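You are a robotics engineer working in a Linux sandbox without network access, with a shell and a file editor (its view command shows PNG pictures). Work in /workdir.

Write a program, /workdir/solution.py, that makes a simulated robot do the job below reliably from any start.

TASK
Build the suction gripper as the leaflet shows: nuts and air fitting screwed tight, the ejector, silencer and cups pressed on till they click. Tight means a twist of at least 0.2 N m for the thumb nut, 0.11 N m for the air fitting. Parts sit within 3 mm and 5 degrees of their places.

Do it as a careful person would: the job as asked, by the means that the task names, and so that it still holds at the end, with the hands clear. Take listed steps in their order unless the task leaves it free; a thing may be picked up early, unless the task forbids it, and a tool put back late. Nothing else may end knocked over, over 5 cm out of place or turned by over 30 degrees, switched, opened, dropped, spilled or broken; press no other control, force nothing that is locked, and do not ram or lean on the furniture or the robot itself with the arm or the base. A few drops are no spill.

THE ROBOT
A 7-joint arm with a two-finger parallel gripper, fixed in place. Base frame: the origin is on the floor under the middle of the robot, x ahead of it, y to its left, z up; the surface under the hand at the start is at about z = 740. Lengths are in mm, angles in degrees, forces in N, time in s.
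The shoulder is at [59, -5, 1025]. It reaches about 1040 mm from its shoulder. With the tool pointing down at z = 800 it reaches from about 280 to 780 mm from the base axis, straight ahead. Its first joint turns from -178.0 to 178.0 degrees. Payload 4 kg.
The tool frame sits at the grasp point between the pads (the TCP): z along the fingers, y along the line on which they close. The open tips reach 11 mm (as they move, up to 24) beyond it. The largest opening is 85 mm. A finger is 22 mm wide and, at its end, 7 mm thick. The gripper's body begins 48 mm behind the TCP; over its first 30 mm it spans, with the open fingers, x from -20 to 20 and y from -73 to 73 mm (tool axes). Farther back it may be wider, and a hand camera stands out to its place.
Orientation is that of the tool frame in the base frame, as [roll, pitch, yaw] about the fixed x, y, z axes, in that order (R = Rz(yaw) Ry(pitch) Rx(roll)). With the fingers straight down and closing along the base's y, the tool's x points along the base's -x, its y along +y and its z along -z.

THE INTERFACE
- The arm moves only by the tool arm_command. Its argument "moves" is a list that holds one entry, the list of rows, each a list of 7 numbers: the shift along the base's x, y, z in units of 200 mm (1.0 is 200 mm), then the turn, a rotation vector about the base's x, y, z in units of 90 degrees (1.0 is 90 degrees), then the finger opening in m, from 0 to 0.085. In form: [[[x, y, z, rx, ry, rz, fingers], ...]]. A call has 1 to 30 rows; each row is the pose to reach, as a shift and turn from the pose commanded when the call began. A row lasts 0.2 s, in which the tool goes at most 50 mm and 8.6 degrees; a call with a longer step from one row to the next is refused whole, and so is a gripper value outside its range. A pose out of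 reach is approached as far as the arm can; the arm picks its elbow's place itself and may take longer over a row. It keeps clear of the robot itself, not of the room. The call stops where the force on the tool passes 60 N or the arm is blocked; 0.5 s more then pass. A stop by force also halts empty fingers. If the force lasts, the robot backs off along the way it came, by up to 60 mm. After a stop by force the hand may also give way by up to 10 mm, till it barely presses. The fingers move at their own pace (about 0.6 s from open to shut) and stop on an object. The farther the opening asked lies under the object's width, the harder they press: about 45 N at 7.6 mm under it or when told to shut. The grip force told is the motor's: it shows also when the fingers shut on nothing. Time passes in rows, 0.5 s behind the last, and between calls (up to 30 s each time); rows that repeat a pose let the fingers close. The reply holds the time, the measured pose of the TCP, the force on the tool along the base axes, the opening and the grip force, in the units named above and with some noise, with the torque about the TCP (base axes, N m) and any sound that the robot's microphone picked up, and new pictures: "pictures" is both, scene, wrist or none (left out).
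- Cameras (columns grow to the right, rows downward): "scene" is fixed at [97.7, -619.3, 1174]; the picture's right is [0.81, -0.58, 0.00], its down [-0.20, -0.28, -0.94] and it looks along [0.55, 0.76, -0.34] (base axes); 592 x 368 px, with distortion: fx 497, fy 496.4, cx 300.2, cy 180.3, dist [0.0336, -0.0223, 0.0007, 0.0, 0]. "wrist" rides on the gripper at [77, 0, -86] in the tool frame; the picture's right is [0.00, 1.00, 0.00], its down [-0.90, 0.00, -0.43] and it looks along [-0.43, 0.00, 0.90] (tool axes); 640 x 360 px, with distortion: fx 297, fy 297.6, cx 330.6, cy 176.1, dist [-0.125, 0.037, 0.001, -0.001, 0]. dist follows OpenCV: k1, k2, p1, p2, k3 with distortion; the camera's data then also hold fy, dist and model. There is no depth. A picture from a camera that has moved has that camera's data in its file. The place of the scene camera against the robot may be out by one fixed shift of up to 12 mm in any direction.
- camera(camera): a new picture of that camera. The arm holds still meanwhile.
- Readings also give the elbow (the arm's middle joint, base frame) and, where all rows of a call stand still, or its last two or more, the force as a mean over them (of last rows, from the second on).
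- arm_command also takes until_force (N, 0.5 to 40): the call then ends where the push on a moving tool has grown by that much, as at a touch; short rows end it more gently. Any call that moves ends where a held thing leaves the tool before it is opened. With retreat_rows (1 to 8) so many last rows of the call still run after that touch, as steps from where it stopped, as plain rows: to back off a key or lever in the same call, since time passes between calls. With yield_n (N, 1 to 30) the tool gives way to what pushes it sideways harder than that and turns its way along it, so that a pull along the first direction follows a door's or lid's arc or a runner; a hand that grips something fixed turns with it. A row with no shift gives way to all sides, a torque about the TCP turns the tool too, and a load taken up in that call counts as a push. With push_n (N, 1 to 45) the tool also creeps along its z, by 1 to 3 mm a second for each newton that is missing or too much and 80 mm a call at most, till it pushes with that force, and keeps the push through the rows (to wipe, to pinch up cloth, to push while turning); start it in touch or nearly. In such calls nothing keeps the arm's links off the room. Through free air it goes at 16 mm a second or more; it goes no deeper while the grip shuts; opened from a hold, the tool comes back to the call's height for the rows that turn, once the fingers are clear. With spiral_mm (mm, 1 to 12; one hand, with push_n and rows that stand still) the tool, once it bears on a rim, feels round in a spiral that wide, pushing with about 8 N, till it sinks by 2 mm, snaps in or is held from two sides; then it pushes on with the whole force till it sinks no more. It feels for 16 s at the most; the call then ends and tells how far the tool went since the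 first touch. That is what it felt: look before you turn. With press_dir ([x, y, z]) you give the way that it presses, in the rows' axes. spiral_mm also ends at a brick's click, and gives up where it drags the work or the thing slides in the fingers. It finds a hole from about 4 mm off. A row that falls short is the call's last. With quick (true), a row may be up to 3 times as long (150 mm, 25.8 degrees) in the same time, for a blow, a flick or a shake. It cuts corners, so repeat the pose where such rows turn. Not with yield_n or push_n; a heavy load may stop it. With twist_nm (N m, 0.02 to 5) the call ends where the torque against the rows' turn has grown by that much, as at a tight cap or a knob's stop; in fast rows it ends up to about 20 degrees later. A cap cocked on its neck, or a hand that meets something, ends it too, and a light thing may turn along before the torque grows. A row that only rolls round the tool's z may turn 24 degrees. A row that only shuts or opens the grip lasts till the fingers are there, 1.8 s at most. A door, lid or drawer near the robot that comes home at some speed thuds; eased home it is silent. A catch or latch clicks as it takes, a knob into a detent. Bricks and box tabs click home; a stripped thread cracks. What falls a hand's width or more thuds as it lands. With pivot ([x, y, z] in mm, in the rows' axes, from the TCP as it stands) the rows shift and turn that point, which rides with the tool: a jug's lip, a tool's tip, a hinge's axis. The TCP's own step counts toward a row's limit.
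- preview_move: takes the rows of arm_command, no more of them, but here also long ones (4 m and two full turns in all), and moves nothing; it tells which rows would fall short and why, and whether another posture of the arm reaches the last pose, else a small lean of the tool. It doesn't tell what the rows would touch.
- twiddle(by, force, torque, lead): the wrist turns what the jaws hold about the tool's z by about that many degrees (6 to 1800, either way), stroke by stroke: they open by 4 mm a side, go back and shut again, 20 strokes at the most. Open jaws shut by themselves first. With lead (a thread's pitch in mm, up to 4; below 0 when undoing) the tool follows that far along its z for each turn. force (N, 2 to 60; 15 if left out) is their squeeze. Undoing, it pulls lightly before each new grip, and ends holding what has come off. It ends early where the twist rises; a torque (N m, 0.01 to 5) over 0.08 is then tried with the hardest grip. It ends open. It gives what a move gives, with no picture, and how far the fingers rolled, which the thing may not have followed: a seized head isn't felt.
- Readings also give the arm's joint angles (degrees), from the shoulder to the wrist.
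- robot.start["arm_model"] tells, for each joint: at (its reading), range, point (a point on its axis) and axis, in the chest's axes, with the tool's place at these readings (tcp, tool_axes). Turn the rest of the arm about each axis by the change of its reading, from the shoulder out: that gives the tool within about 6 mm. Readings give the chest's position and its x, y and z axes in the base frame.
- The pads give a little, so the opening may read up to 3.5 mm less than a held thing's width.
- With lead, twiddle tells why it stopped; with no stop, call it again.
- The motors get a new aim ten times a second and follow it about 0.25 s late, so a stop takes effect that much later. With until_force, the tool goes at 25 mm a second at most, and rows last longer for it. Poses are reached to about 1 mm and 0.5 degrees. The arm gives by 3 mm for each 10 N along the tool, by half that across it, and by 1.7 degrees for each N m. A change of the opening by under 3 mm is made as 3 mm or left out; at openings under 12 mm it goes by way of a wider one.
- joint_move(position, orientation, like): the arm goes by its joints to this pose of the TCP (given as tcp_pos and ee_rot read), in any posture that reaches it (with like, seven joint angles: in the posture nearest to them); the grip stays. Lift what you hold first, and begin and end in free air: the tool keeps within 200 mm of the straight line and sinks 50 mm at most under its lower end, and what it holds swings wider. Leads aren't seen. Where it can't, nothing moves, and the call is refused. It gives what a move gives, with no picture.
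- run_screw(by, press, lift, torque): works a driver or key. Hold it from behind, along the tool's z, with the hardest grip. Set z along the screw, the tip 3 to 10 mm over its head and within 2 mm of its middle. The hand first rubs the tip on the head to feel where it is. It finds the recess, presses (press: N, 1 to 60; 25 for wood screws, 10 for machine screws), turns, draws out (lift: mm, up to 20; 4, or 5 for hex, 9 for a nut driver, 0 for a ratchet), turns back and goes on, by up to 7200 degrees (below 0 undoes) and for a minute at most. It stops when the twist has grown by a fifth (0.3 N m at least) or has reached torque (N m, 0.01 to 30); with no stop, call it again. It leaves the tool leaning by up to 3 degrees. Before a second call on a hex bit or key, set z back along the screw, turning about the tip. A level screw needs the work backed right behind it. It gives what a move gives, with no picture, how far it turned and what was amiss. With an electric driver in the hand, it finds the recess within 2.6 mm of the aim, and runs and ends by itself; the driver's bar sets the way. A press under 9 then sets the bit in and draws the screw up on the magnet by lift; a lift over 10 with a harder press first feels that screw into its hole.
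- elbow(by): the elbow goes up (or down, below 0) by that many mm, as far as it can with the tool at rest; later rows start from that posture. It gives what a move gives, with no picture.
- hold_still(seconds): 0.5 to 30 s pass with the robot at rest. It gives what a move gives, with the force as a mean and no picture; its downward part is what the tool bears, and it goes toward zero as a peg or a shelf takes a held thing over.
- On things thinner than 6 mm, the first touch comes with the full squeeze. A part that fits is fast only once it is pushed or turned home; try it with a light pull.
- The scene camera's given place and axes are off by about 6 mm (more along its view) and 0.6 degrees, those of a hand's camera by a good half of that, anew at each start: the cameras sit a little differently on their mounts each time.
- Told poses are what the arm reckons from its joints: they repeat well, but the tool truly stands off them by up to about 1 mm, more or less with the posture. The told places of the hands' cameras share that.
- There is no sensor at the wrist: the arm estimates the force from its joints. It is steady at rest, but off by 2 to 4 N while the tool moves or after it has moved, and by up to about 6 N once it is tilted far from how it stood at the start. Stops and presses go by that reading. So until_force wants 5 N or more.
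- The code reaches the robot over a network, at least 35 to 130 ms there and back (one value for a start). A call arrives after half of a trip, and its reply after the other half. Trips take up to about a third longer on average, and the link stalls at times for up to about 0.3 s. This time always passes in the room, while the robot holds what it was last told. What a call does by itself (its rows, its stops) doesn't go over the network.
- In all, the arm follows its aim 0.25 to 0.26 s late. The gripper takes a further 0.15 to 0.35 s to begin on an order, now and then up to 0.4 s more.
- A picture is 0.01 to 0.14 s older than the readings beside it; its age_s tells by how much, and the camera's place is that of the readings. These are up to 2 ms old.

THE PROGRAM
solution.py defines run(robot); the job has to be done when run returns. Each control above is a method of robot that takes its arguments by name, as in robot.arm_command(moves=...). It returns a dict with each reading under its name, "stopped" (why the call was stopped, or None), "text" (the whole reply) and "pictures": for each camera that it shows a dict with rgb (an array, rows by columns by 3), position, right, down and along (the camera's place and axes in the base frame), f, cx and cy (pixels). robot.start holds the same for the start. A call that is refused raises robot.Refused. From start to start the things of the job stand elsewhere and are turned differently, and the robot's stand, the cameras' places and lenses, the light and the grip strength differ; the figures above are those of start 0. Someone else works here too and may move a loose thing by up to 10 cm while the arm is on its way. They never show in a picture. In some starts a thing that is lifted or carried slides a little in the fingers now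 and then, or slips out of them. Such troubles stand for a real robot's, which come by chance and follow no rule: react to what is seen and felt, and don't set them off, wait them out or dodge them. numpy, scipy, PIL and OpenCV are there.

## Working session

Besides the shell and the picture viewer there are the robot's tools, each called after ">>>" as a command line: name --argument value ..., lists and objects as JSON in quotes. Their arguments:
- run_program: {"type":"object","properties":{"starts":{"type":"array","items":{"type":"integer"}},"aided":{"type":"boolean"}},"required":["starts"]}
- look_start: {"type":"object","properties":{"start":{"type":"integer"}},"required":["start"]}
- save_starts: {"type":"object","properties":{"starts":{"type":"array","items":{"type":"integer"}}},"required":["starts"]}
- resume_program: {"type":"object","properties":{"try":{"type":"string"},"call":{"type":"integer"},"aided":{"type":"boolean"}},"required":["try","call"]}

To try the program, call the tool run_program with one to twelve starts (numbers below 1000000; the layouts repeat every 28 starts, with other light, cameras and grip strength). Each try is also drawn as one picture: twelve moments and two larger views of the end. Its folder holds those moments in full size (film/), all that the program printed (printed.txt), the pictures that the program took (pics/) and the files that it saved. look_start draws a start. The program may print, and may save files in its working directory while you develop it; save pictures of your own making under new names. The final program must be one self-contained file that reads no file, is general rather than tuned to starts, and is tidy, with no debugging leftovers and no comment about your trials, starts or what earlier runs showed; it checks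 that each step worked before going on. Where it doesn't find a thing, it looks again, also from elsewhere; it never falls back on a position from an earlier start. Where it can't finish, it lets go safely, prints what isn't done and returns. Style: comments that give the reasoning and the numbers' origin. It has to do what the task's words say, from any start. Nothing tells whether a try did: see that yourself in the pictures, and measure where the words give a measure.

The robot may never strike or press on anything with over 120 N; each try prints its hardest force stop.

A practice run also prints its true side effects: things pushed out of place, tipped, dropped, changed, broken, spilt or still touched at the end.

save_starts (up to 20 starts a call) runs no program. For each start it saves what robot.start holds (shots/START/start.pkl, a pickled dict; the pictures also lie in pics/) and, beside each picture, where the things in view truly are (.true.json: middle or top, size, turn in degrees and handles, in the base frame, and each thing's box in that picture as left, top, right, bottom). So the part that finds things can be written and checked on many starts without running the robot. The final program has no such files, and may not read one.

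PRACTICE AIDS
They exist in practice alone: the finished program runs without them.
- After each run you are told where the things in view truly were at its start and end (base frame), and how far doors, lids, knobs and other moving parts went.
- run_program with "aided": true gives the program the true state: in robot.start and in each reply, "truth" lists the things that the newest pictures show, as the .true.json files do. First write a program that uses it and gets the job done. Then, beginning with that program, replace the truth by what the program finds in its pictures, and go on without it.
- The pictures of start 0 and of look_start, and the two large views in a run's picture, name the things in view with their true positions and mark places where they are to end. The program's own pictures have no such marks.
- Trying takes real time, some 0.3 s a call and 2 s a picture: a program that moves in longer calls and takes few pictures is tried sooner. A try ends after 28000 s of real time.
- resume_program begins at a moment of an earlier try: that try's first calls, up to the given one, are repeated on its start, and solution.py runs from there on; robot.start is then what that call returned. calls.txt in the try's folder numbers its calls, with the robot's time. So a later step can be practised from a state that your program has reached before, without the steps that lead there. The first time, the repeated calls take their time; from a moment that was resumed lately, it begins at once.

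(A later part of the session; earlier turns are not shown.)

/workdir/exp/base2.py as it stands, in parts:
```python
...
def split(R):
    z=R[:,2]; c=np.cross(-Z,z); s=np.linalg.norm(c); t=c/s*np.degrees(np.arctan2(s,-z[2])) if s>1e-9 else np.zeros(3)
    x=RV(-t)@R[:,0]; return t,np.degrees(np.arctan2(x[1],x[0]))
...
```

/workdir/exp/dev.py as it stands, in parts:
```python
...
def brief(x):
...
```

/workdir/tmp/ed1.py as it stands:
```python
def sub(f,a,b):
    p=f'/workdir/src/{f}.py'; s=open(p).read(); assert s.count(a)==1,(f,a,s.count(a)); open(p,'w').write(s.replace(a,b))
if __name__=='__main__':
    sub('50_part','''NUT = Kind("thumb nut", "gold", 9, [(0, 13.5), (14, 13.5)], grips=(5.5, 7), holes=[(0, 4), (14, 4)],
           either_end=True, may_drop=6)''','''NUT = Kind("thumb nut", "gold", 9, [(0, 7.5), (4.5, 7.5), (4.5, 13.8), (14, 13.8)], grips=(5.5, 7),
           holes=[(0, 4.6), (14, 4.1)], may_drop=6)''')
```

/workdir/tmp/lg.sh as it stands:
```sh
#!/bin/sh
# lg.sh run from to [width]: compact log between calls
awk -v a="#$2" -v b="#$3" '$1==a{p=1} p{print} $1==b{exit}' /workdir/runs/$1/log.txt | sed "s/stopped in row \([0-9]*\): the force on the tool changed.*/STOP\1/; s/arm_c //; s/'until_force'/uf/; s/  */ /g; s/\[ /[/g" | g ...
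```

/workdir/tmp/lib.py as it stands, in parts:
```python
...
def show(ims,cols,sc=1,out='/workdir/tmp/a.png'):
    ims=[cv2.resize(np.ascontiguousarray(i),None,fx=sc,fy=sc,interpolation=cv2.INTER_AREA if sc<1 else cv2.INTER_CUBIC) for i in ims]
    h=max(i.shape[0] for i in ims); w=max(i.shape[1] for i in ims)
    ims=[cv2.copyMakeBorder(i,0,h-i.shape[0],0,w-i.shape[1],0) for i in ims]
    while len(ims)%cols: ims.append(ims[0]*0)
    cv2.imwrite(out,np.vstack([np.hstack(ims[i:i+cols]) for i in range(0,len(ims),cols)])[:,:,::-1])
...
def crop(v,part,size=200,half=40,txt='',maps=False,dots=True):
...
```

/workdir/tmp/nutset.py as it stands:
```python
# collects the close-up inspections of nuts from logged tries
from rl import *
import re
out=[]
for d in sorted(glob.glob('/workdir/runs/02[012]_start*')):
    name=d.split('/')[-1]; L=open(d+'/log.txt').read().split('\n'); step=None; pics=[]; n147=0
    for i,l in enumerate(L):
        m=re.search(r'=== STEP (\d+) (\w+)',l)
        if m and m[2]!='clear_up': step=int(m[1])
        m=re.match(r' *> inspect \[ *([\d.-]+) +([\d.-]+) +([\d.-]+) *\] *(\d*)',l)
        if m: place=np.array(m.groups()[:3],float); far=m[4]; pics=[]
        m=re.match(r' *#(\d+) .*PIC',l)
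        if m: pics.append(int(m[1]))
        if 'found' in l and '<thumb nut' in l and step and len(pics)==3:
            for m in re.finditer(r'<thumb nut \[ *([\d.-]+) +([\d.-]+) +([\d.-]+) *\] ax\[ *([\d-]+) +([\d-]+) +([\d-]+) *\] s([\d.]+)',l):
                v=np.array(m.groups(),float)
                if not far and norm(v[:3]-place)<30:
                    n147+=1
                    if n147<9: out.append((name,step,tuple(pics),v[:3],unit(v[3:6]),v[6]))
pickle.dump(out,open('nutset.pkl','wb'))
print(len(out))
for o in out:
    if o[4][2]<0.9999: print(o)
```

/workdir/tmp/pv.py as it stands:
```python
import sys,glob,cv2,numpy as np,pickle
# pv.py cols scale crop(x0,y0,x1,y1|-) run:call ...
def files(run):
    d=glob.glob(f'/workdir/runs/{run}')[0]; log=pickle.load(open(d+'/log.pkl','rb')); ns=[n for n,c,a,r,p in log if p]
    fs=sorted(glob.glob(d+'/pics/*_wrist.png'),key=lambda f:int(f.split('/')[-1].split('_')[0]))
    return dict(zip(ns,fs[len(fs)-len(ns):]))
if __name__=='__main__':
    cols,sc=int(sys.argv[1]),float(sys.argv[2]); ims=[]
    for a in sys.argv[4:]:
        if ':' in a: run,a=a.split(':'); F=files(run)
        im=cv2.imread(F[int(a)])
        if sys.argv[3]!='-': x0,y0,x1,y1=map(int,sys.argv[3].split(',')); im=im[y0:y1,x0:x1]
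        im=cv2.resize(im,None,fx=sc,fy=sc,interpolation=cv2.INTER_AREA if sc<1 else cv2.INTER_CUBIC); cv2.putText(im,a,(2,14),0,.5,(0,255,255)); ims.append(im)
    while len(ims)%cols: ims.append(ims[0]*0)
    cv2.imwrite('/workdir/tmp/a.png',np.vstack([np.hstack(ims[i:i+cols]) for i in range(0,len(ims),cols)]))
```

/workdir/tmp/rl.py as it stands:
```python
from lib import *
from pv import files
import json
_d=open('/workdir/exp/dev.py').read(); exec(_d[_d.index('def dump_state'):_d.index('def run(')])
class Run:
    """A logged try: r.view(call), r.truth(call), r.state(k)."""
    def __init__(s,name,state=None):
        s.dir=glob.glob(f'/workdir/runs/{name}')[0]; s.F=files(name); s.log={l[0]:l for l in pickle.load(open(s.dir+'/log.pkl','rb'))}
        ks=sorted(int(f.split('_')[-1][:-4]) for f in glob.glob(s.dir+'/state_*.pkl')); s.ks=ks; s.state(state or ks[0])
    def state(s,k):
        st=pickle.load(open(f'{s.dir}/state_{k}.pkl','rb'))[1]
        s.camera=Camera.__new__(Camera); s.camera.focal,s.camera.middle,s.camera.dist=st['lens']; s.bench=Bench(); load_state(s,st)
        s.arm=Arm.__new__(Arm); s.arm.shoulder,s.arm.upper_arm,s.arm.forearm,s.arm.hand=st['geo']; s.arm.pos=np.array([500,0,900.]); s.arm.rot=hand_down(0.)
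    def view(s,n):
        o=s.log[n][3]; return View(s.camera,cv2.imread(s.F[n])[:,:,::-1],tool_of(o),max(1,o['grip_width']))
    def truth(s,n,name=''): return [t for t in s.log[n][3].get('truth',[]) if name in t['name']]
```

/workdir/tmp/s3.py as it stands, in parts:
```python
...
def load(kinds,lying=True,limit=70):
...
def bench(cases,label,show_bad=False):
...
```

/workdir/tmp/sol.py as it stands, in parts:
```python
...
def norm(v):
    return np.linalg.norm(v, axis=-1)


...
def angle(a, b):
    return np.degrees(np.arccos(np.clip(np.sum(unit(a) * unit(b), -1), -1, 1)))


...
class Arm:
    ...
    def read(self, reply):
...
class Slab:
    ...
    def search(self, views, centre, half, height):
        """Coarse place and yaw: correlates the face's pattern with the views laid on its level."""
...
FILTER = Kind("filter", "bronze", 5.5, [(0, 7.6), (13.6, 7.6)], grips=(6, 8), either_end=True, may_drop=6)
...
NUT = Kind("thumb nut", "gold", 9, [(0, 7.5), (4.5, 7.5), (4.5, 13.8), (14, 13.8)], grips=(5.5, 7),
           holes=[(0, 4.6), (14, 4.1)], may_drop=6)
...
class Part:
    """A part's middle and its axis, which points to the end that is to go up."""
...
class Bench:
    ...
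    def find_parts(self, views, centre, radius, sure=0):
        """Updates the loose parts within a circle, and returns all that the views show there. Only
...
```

```bash
cd /workdir; cat dev.sh; ./dev.sh 13 10 022_start147
```

```text
#!/bin/sh
# dev.sh [first last [run]]: builds solution.py with the wrapper; with run, resumes at step `first` of runs/<run>
cd /workdir && python3 - "$@" <<'P'
import os,sys,glob,pickle,zlib,base64
a=sys.argv[1:]; cfg=''
if a: cfg=f"DEV.update(first={a[0]}, last={a[1]})\n"
if len(a)>2:
    raw=open(glob.glob(f'runs/{a[2]}*/state_{a[0]}.pkl')[0],'rb').read()
    cfg+=f"import zlib,base64\nDEV['resume']=zlib.decompress(base64.b64decode('{base64.b64encode(zlib.compress(raw)).decode()}'))\n"
    print('resume at call',pickle.loads(raw)[0])
open('solution.py','w').write(''.join(open(f).read() for f in sorted(glob.glob('src/*.py')))+open('exp/dev.py').read().replace('#CONFIG',cfg)+(open(os.environ['X']).read() if os.environ.get('X') else ''))
P
python3 -m py_compile solution.py
resume at call 218
```

>>> resume_program --try "022_start147" --call 218

```text
start 147: the program ran to its end; ended at 1106 s after 46 calls; force stops 0; side effects: none; picture: runs/023_start147/film.png
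truly, at the start (base frame, mm): gripper manifold middle [654.0, -20.0, 778.0], turned -90.0 degrees; bronze filter middle [527.0, 332.0, 747.0], turned -61.0 degrees; cup stem middle [668.0, 157.0, 779.0], turned 94.0 degrees; bronze filter middle [605.0, 243.0, 757.0], turned 64.0 degrees; cup stem middle [468.0, 234.0, 779.0], turned 91.0 degrees; bronze filter middle [563.0, 251.0, 757.0], turned 66.0 degrees; cup stem middle [743.0, 266.0, 779.0], turned -58.0 degrees; bronze filter middle [528.0, 95.0, 757.0], turned -104.0 degrees; cup stem middle [620.0, 195.0, 779.0], turned 143.0 degrees; clamp plate middle [493.0, -20.0, 770.0], turned -90.0 degrees; thumb nut middle [649.0, 304.0, 754.0], turned 0.0 degrees; thumb nut middle [477.0, 289.0, 757.0], turned -20.0 degrees; air fitting middle [793.0, -260.0, 751.0], turned 79.0 degrees; ejector cartridge middle [484.0, -170.0, 761.0], turned -92.0 degrees; silencer middle [563.0, 91.0, 761.0], turned 173.0 degrees; suction cup middle [755.0, 63.0, 765.0], turned -48.0 degrees
truly, at the end (base frame, mm): gripper manifold middle [654.0, -20.0, 778.0], turned -91.0 degrees; cup stem middle [659.0, 12.0, 807.0], turned 94.0 degrees; cup stem middle [607.0, 13.0, 807.0], turned 90.0 degrees; cup stem middle [606.0, -51.0, 807.0], turned -60.0 degrees; cup stem middle [658.0, -52.0, 807.0], turned 142.0 degrees; clamp plate middle [633.0, -19.0, 804.0], turned 89.0 degrees; thumb nut middle [632.0, -98.0, 805.0], turned -173.0 degrees; thumb nut middle [634.0, 58.0, 805.0], turned -44.0 degrees; air fitting middle [793.0, -260.0, 751.0], turned 79.0 degrees; ejector cartridge middle [486.0, -171.0, 761.0], turned -26.0 degrees; silencer middle [561.0, 92.0, 762.0], turned 89.0 degrees; suction cup middle [755.0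, 63.0, 765.0], turned -48.0 degrees; suction cup middle [692.0, -270.0, 765.0], turned -170.0 degrees; suction cup middle [767.0, -10.0, 765.0], turned 43.0 degrees; suction cup middle [566.0, -233.0, 765.0], turned 122.0 degrees; suction gripper kit board middle [608.0, -20.0, 749.0], turned -90.0 degrees
The suction gripper is built.
seats 10 real 630
```

```bash
cd /workdir && tmp/lg.sh 023_start147 219 270 150 | grep -v "in_the_way\|slab"
```

```text
 #219 t810.8 9 [597.1 133.6 833.6] F [0.2 1.1 0. ] w85.1 g0.1 PIC 
 #220 t813.4 8 [676.7 237.5 820. ] F [0.3 1. 0.1] w85.1 g0.0 PIC 
 #221 t816.0 8 [548.3 260.3 833.5] F [1.2 0.8 0.3] w85.1 g0.0 PIC 
 found 2s <thumb nut [623.7 217. 757.1] ax[0 0 -100] s0.51> | gone thumb nut
 < plan_grasp <G2 [618.4 226.2 775.1] lean50 yaw120 w28/41 c29.8 d2.6>
 #222 t823.8 20 [618.7 226.4 794.3] F [3.1 3.1 -0.5] w40.7 g0.0 
 #223 t825.4 5 {uf: 9} [618.5 226.3 780.7] F [3.3 3.5 0.5] w40.7 g0.1 
 #224 t827.1 5 {uf: 8} [618.4 226.2 774.5] F [3.5 3.7 0.8] w40.7 g0.0 
 #225 t828.5 1 [618.1 226.5 775.7] F [3.3 3.8 0.6] w26.9 g39.8 
 #226 t829.7 3 [618.2 226. 787.5] F [3. 3. -1.4] w26.9 g39.8 
 > put_down
 < plan_put_down <G2 [628.8 199.7 777.3] lean40 yaw105 w28/40 c1.2 d2.6>
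 #227 t835.0 18 [628.4 199.6 787.5] F [-0.8 0.8 -1.9] w26.9 g39.5 
 #228 t837.5 9 {uf: 6} [628.7 199.9 777.2] F [-1.1 0.6 -0.2] w26.9 g40.2 
 #229 t838.5 1 [628.8 199.8 777.4] F [-1.1 0.6 0.2] w40.0 g0.0 
 #230 t839.9 4 [628.9 199.4 807.6] F [-1.3 -0.5 -2.4] w40.0 g0.2 
 < put_down [624.1 216.8 766.5]
 #231 t842.8 elbow {'by': 300} [628.5 200. 806.9] F [-1. -0.3 -2.5] w40.0 g0.1 {'out of reach, approached as far as the arm can': 'row 1'} 
 #232 t846.8 16 [598.4 133. 844.2] F [0. 1.7 0.8] w85.1 g0.1 PIC 
 #233 t849.4 8 [676.8 237. 829.7] F [0.6 0.7 -0.5] w85.1 g0.1 PIC 
 #234 t852.0 8 [548.8 259.9 843.2] F [-0.5 0.9 0.4] w85.1 g0.0 PIC 
 found 2s <thumb nut [623.6 217.6 763.9] ax[-29 96 0] s0.44> | gone thumb nut
 < plan_grasp <G1 [618.7 234. 776.6] lean40 yaw107 w28/41 c15.6 d1.3>
 #235 t859.0 18 [618.6 234. 796.3] F [2.5 2.5 1.1] w40.7 g0.0 
 #236 t860.6 5 {uf: 9} [618.9 234. 782.5] F [3.2 3.4 0.2] w40.7 g0.0 
 #237 t862.2 5 {uf: 8} [619.1 234. 776.7] F [3.2 2.4 0.4] w40.7 g0.1 
 #238 t863.5 1 [619.3 233.7 776.3] F [3. 1.9 -0. ] w27.1 g39.9 
 #239 t864.8 3 [618.4 233.5 789.2] F [2.8 2.8 -1.1] w27.1 g39.8 
 > put_down
 < plan_put_down <G1 [617.9 227.7 775.6] lean50 yaw-60 w28/40 c1.8 d1.3>
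 #240 t870.7 23 [617.4 228.1 816.2] F [3. 3.8 -0.3] w27.1 g39.9 
 #241 t872.4 5 [617.8 227. 785.3] F [3.7 2.5 -0.9] w27.1 g39.3 
 #242 t874.8 9 {uf: 6} [618.2 227.6 775.5] F [2.9 3.4 0.5] w27.1 g39.5 
 #243 t876.1 1 [618.2 227.6 775.6] F [2.9 3.7 0.7] w40.0 g0.2 
 #244 t877.3 3 [617.8 227.6 805.7] F [3.1 2.6 -0.8] w40.0 g0.1 
 < put_down [624.5 216.5 758.4]
 #245 t881.0 elbow {'by': 300} [618.1 227.8 806. ] F [3.6 2.4 -0.5] w40.0 g0.1 {'out of reach, approached as far as the arm can': 'row 1'} 
 #246 t884.9 16 [597.9 132.8 835.1] F [0.4 1.1 -0.6] w85.1 g0.0 PIC 
 #247 t887.4 8 [676.8 237. 822.1] F [1. 0.9 -1.1] w85.1 g0.1 PIC 
 #248 t890.0 8 [548.9 260.2 834.9] F [0.6 1. -0.2] w85.1 g0.0 PIC 
 found 2s <thumb nut [624.3 216.7 757.1] ax[0 0 100] s0.55> | gone thumb nut
 < plan_grasp <G0 [624.3 216.7 779.3] lean0 yaw-75 w28/41 c0.0 d0.0>
 #249 t896.8 18 [623.7 217. 798.9] F [0.6 0.5 -0.3] w40.5 g0.0 
 #250 t898.5 5 {uf: 9} [624. 216.9 785.1] F [-0.2 1.4 1.5] w40.5 g0.0 
 #251 t900.1 5 {uf: 8} [624.4 217.1 779.3] F [-0.9 2.1 0.5] w40.5 g0.0 
 #252 t901.4 1 [624.6 217.1 779.7] F [-0.6 1.5 0.4] w28.1 g39.7 
 #253 t902.6 3 [624.4 217. 791.3] F [1.2 0.6 -2.1] w28.1 g39.8 
> hover thumb nut (78, -21.5)
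 #254 t907.1 16 [633.1 -96.6 846.7] F [0.3 0.4 -0.4] w28.1 g39.6 PIC 
< hover ([632.8 -96.2 836.4],.)
> enter [632.8 -96.2 836.4] (0.60,4) 6 True
 #255 t908.2 2 [633.1 -96.6 846.5] F [0.3 0.4 0.2] w28.1 g39.6 
 #256 t911.6 15 {uf: 6} [632.6 -96.6 835. ] F [1.6 -0.1 1.4] w28.1 g40.3 STOP13
> screw thumb nut (78, -21.5) [632.8 -96.2 836.4]
 #257 t971.1 twidd {'by': 750, 'torque': 0.32, 'lead': 1.25} [633. -97.2 833.2] F [0.1 -0.3 0.7] w42.1 g0.0 Tz-0.08 yaw-105.1 {'fingers rolled': 750.0
 #258 t972.2 2 [632.6 -96.2 832. ] F [0.4 0. 0.7] w42.1 g0.1 
 #259 t1032.9 twidd {'by': 750, 'torque': 0.32, 'lead': 1.25} [633.1 -96.8 830.1] F [0.1 -0.5 -0.2] w42.1 g0.1 Tz0.09 yaw-135.2 {'fingers rolled': 750
 #260 t1034.0 2 [633. -96.8 830. ] F [0. -0.6 -0.4] w42.1 g0.0 
 #261 t1099.6 twidd {'by': 750, 'torque': 0.32, 'lead': 1.25} [632.2 -96.8 827.1] F [1. 0.2 0.3] w42.3 g0.1 Tz0.08 yaw-52.7 {'fingers rolled': 687.0, 
#262 t1101.2 5 [632.7 -96.3 872.2] F [-0.1 1.6 -0.6] w42.3 g0.1 PIC 
 [thum 1.00]PRINT The suction gripper is built.
#263 t1102.8 4 [632.3 -96.7 1000.4] F [-0.2 0.6 -0.7] w42.3 g0.1 
#264 t1105.4 joint {'position': [490.2, 50.0, 1064.9], 'orientation': [180.0, -11.999999999999991, 0.0], 'like': [6.632514615138462, 20, 0, 90, 0, 60,
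```

```bash
cd /workdir/tmp && sed 's/<thumb nut/<filter/g; s/nutset.pkl/filset.pkl/; s/n147<9/n147<99/; s/02\[012\]_start/0[12][0-9]_start/' nutset.py > filset.py && sed -i "s#for d in sorted(glob.glob('/workdir/runs/0\[12\]\[0-9\]_start\*')):#for d in sorted(glob.glob('/workdir/runs/019_start*')+glob.glob('/workdir/runs/02[012]_start*')):#" filset.py && python3 filset.py && cat > fil2.py <<'E'
from rl import *
S=pickle.load(open('filset.pkl','rb')); ims=[]
for name,step,calls,c,a,s in [s for s in S if s[4][2]<0.9999][:15]+S[3:200:70]:
    r=Run(name,step); V=[r.view(n) for n in calls]
    ims+=[crop(v,Part(FILTER,c,a),200,15,txt=name[-3:],dots=False) for v in V]
show(ims,9)
E
python3 fil2.py
```

```text
257
('019_start17', 4, (63, 64, 65), array([686.5, 422. , 747.9]), array([-1.  ,  0.01,  0.07]), 0.42)
('019_start39', 4, (86, 87, 88), array([ 552. , -250.3,  758. ]), array([-0.26,  0.95,  0.17]), 0.34)
('019_start68', 3, (66, 67, 68), array([328.1, 306.7, 747. ]), array([-0.99,  0.02,  0.12]), 0.44)
('019_start68', 4, (94, 95, 96), array([563.1, 451.1, 747.4]), array([ 0.  , -1.  ,  0.01]), 0.47)
('019_start68', 4, (106, 107, 108), array([470.2, -46.1, 756.8]), array([0.02, 0.99, 0.11]), 0.37)
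('020_start21', 4, (87, 88, 89), array([730.6, 471.1, 748. ]), array([-1.  ,  0.  ,  0.05]), 0.5)
('020_start21', 10, (184, 185, 186), array([557. , 148.1, 793.1]), array([-0.64,  0.77,  0.03]), 0.37)
('020_start21', 10, (198, 199, 200), array([538.6,  19.6, 757.2]), array([0.25, 0.12, 0.96]), 0.3)
('020_start21', 10, (208, 209, 210), array([538.7,  18.9, 757.3]), array([-0.46, -0.88,  0.14]), 0.34)
('020_start25', 4, (62, 63, 64), array([644.2, 302. , 748.7]), array([-0.27, -0.96,  0.11]), 0.44)
('020_start25', 4, (74, 75, 76), array([629.1, 235.4, 758.1]), array([-0.49, -0.87,  0.07]), 0.47)
('020_start25', 4, (86, 87, 88), array([ 520.2, -196.8,  758.6]), array([-0.87,  0.48,  0.05]), 0.36)
('020_start25', 4, (99, 100, 101), array([ 520.1, -197.5,  757.9]), array([-0.97,  0.26,  0.02]), 0.45)
('020_start71', 4, (62, 63, 64), array([450. , 363.9, 746.7]), array([-0.88,  0.48,  0.01]), 0.45)
('020_start96', 3, (66, 67, 68), array([329.4, 307.2, 747.6]), array([1.  , 0.05, 0.01]), 0.38)
('020_start96', 3, (78, 79, 80), array([470.3, -47.7, 757.5]), array([-0.91,  0.42,  0.  ]), 0.39)
('020_start96', 4, (104, 105, 106), array([563.3, 451.4, 748.1]), array([ 0.01, -1.  ,  0.02]), 0.46)
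('020_start96', 4, (116, 117, 118), array([470.6, -47. , 758.1]), array([-1.  ,  0.02,  0.02]), 0.34)
('020_start96', 4, (128, 129, 130), array([469.5, -49.2, 756.8]), array([-0.45, -0.88,  0.13]), 0.34)
('021_start124', 3, (50, 51, 52), array([328.7, 307.4, 747.8]), array([-1.  ,  0.  ,  0.03]), 0.57)
('021_start124', 4, (77, 78, 79), array([562.8, 451.9, 747.9]), array([ 0.01, -1.  ,  0.01]), 0.47)
('021_start124', 4, (89, 90, 91), array([470.9, -46.7, 757.8]), array([0.01, 1.  , 0.01]), 0.59)
('021_start127', 4, (62, 63, 64), array([450.2, 364.1, 747.4]), array([-0.88,  0.47,  0.06]), 0.52)
('021_start133', 4, (87, 88, 89), array([729.7, 472.2, 748.8]), array([1.  , 0.01, 0.03]), 0.58)
('021_start133', 4, (99, 100, 101), array([573.5, 399.3, 758.5]), array([ 0.27, -0.96,  0.07]), 0.51)
('021_start137', 4, (62, 63, 64), array([644. , 302.5, 747.9]), array([-0.3 , -0.95,  0.07]), 0.5)
('021_start137', 4, (74, 75, 76), array([ 502. , -214.6,  757.5]), array([0.27, 0.96, 0.05]), 0.56)
('022_start142', 3, (49, 50, 51), array([727.2, 162.2, 749.4]), array([ 0.7 , -0.01,  0.72]), 0.62)
('022_start157', 4, (63, 64, 65), array([686.6, 421.8, 747.6]), array([1.  , 0.01, 0.01]), 0.55)
```

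View /workdir/tmp/a.png

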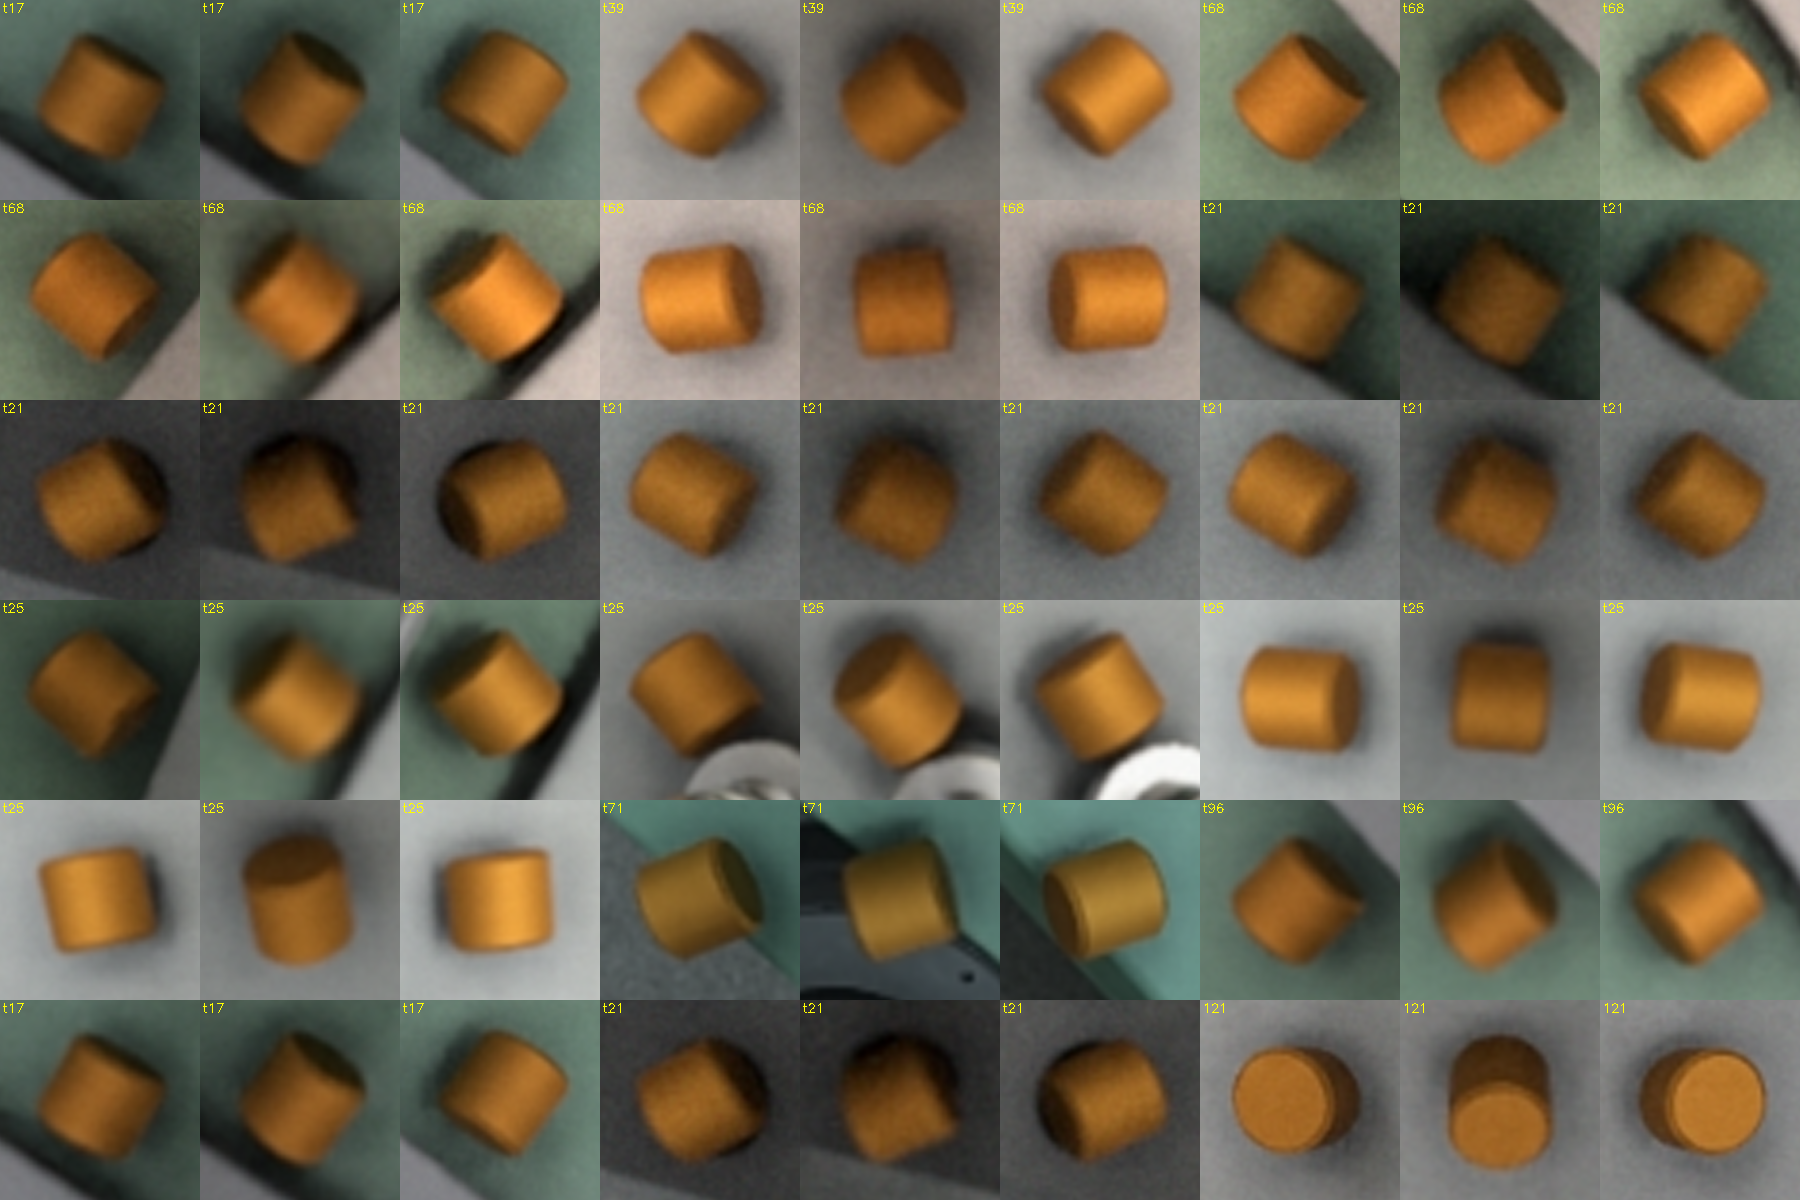

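```bash
cd /workdir/tmp && cat > reg2.py <<'E'
# re-runs find_parts on the logged close-up inspections and compares with what was logged
from rl import *
import re
N=0; diffs=0
for d in sorted(glob.glob('/workdir/runs/'+sys.argv[1])):
    name=d.split('/')[-1]; L=open(d+'/log.txt').read().split('\n'); step=None; pics=[]; r=Run(name); far=1
    for l in L[:1100]:
        m=re.search(r'=== STEP (\d+) (\w+)',l)
        if m: step=int(m[1]) if m[2]=='fit' else None
        m=re.match(r' *> inspect \[ *([\d.-]+) +([\d.-]+) +([\d.-]+) *\] *(\d*)',l)
        if m: place=np.array(m.groups()[:3],float); far=m[4]; pics=[]
        m=re.match(r' *#(\d+) .*PIC',l)
        if m: pics.append(int(m[1]))
        if re.match(r' *found',l) and step and len(pics)==3 and not far and step in r.ks:
            r.state(step); V=[r.view(n) for n in pics]; F=r.bench.find_parts(V,place,72,sure=45)
            for m in re.finditer(r'<([a-z ]+) \[ *([\d.-]+) +([\d.-]+) +([\d.-]+) *\] ax\[ *([\d-]+) +([\d-]+) +([\d-]+) *\] s([\d.]+)',l):
                v=np.array(m.groups()[1:],float); N+=1
                c=[p for p in F if p.kind.name==m[1] and norm(p.centre-v[:3])<12]
                if not c: print(name,pics[0],'LOST',m[0]); continue
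                p=c[0]; a=angle(p.axis,v[3:6]); a=min(a,180-a) if p.kind.either_end else a
                if (norm(p.centre-v[:3])>1.5 or a>6) and p.kind is not NUT: print(name,pics[0],m[0],'->',brief(p),flush=True)
            far=1
print(N)
E
(timeout 570 python3 reg2.py '021_*' > reg2a.txt &  timeout 570 python3 reg2.py '022_*' > reg2b.txt; wait); cat reg2a.txt reg2b.txt | cut -c1-200
```

```text
021_start123 49 <silencer [760.  253.9 766.5] ax[-11 -20 -97] s0.22 -> <silencer [761.43 256.66 765.04] ax[   0    0 -100] s0.21>
021_start123 59 LOST <silencer [760.  253.5 766.4] ax[-10 -17 -98] s0.20
388
366
```

```bash
cd /workdir/tmp && cat > ed3.py <<'E'
from ed1 import sub
sub('90_build','''        arm, aim, taps = self.arm, mouth, []
''','''        arm, aim, taps, clicks = self.arm, mouth, [], self.arm.clicks
''')
sub('90_build','''            depth = mouth[2] - arm.pos[2]
            if arm.fell_short''','''            if arm.clicks > clicks:          # a push fit may go home at a touch
                return
            depth = mouth[2] - arm.pos[2]
            if arm.fell_short''')
E
python3 ed3.py; cd ..; grep -ho "'heard': '[^']*'" runs/02[012]_*/log.txt | sort | uniq -c; awk 'length>120' src/*.py; ./dev.sh; cp -r src tmp/src_024
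```

```text
    210 'heard': 'snap'
      1 'heard': 'thud'
```

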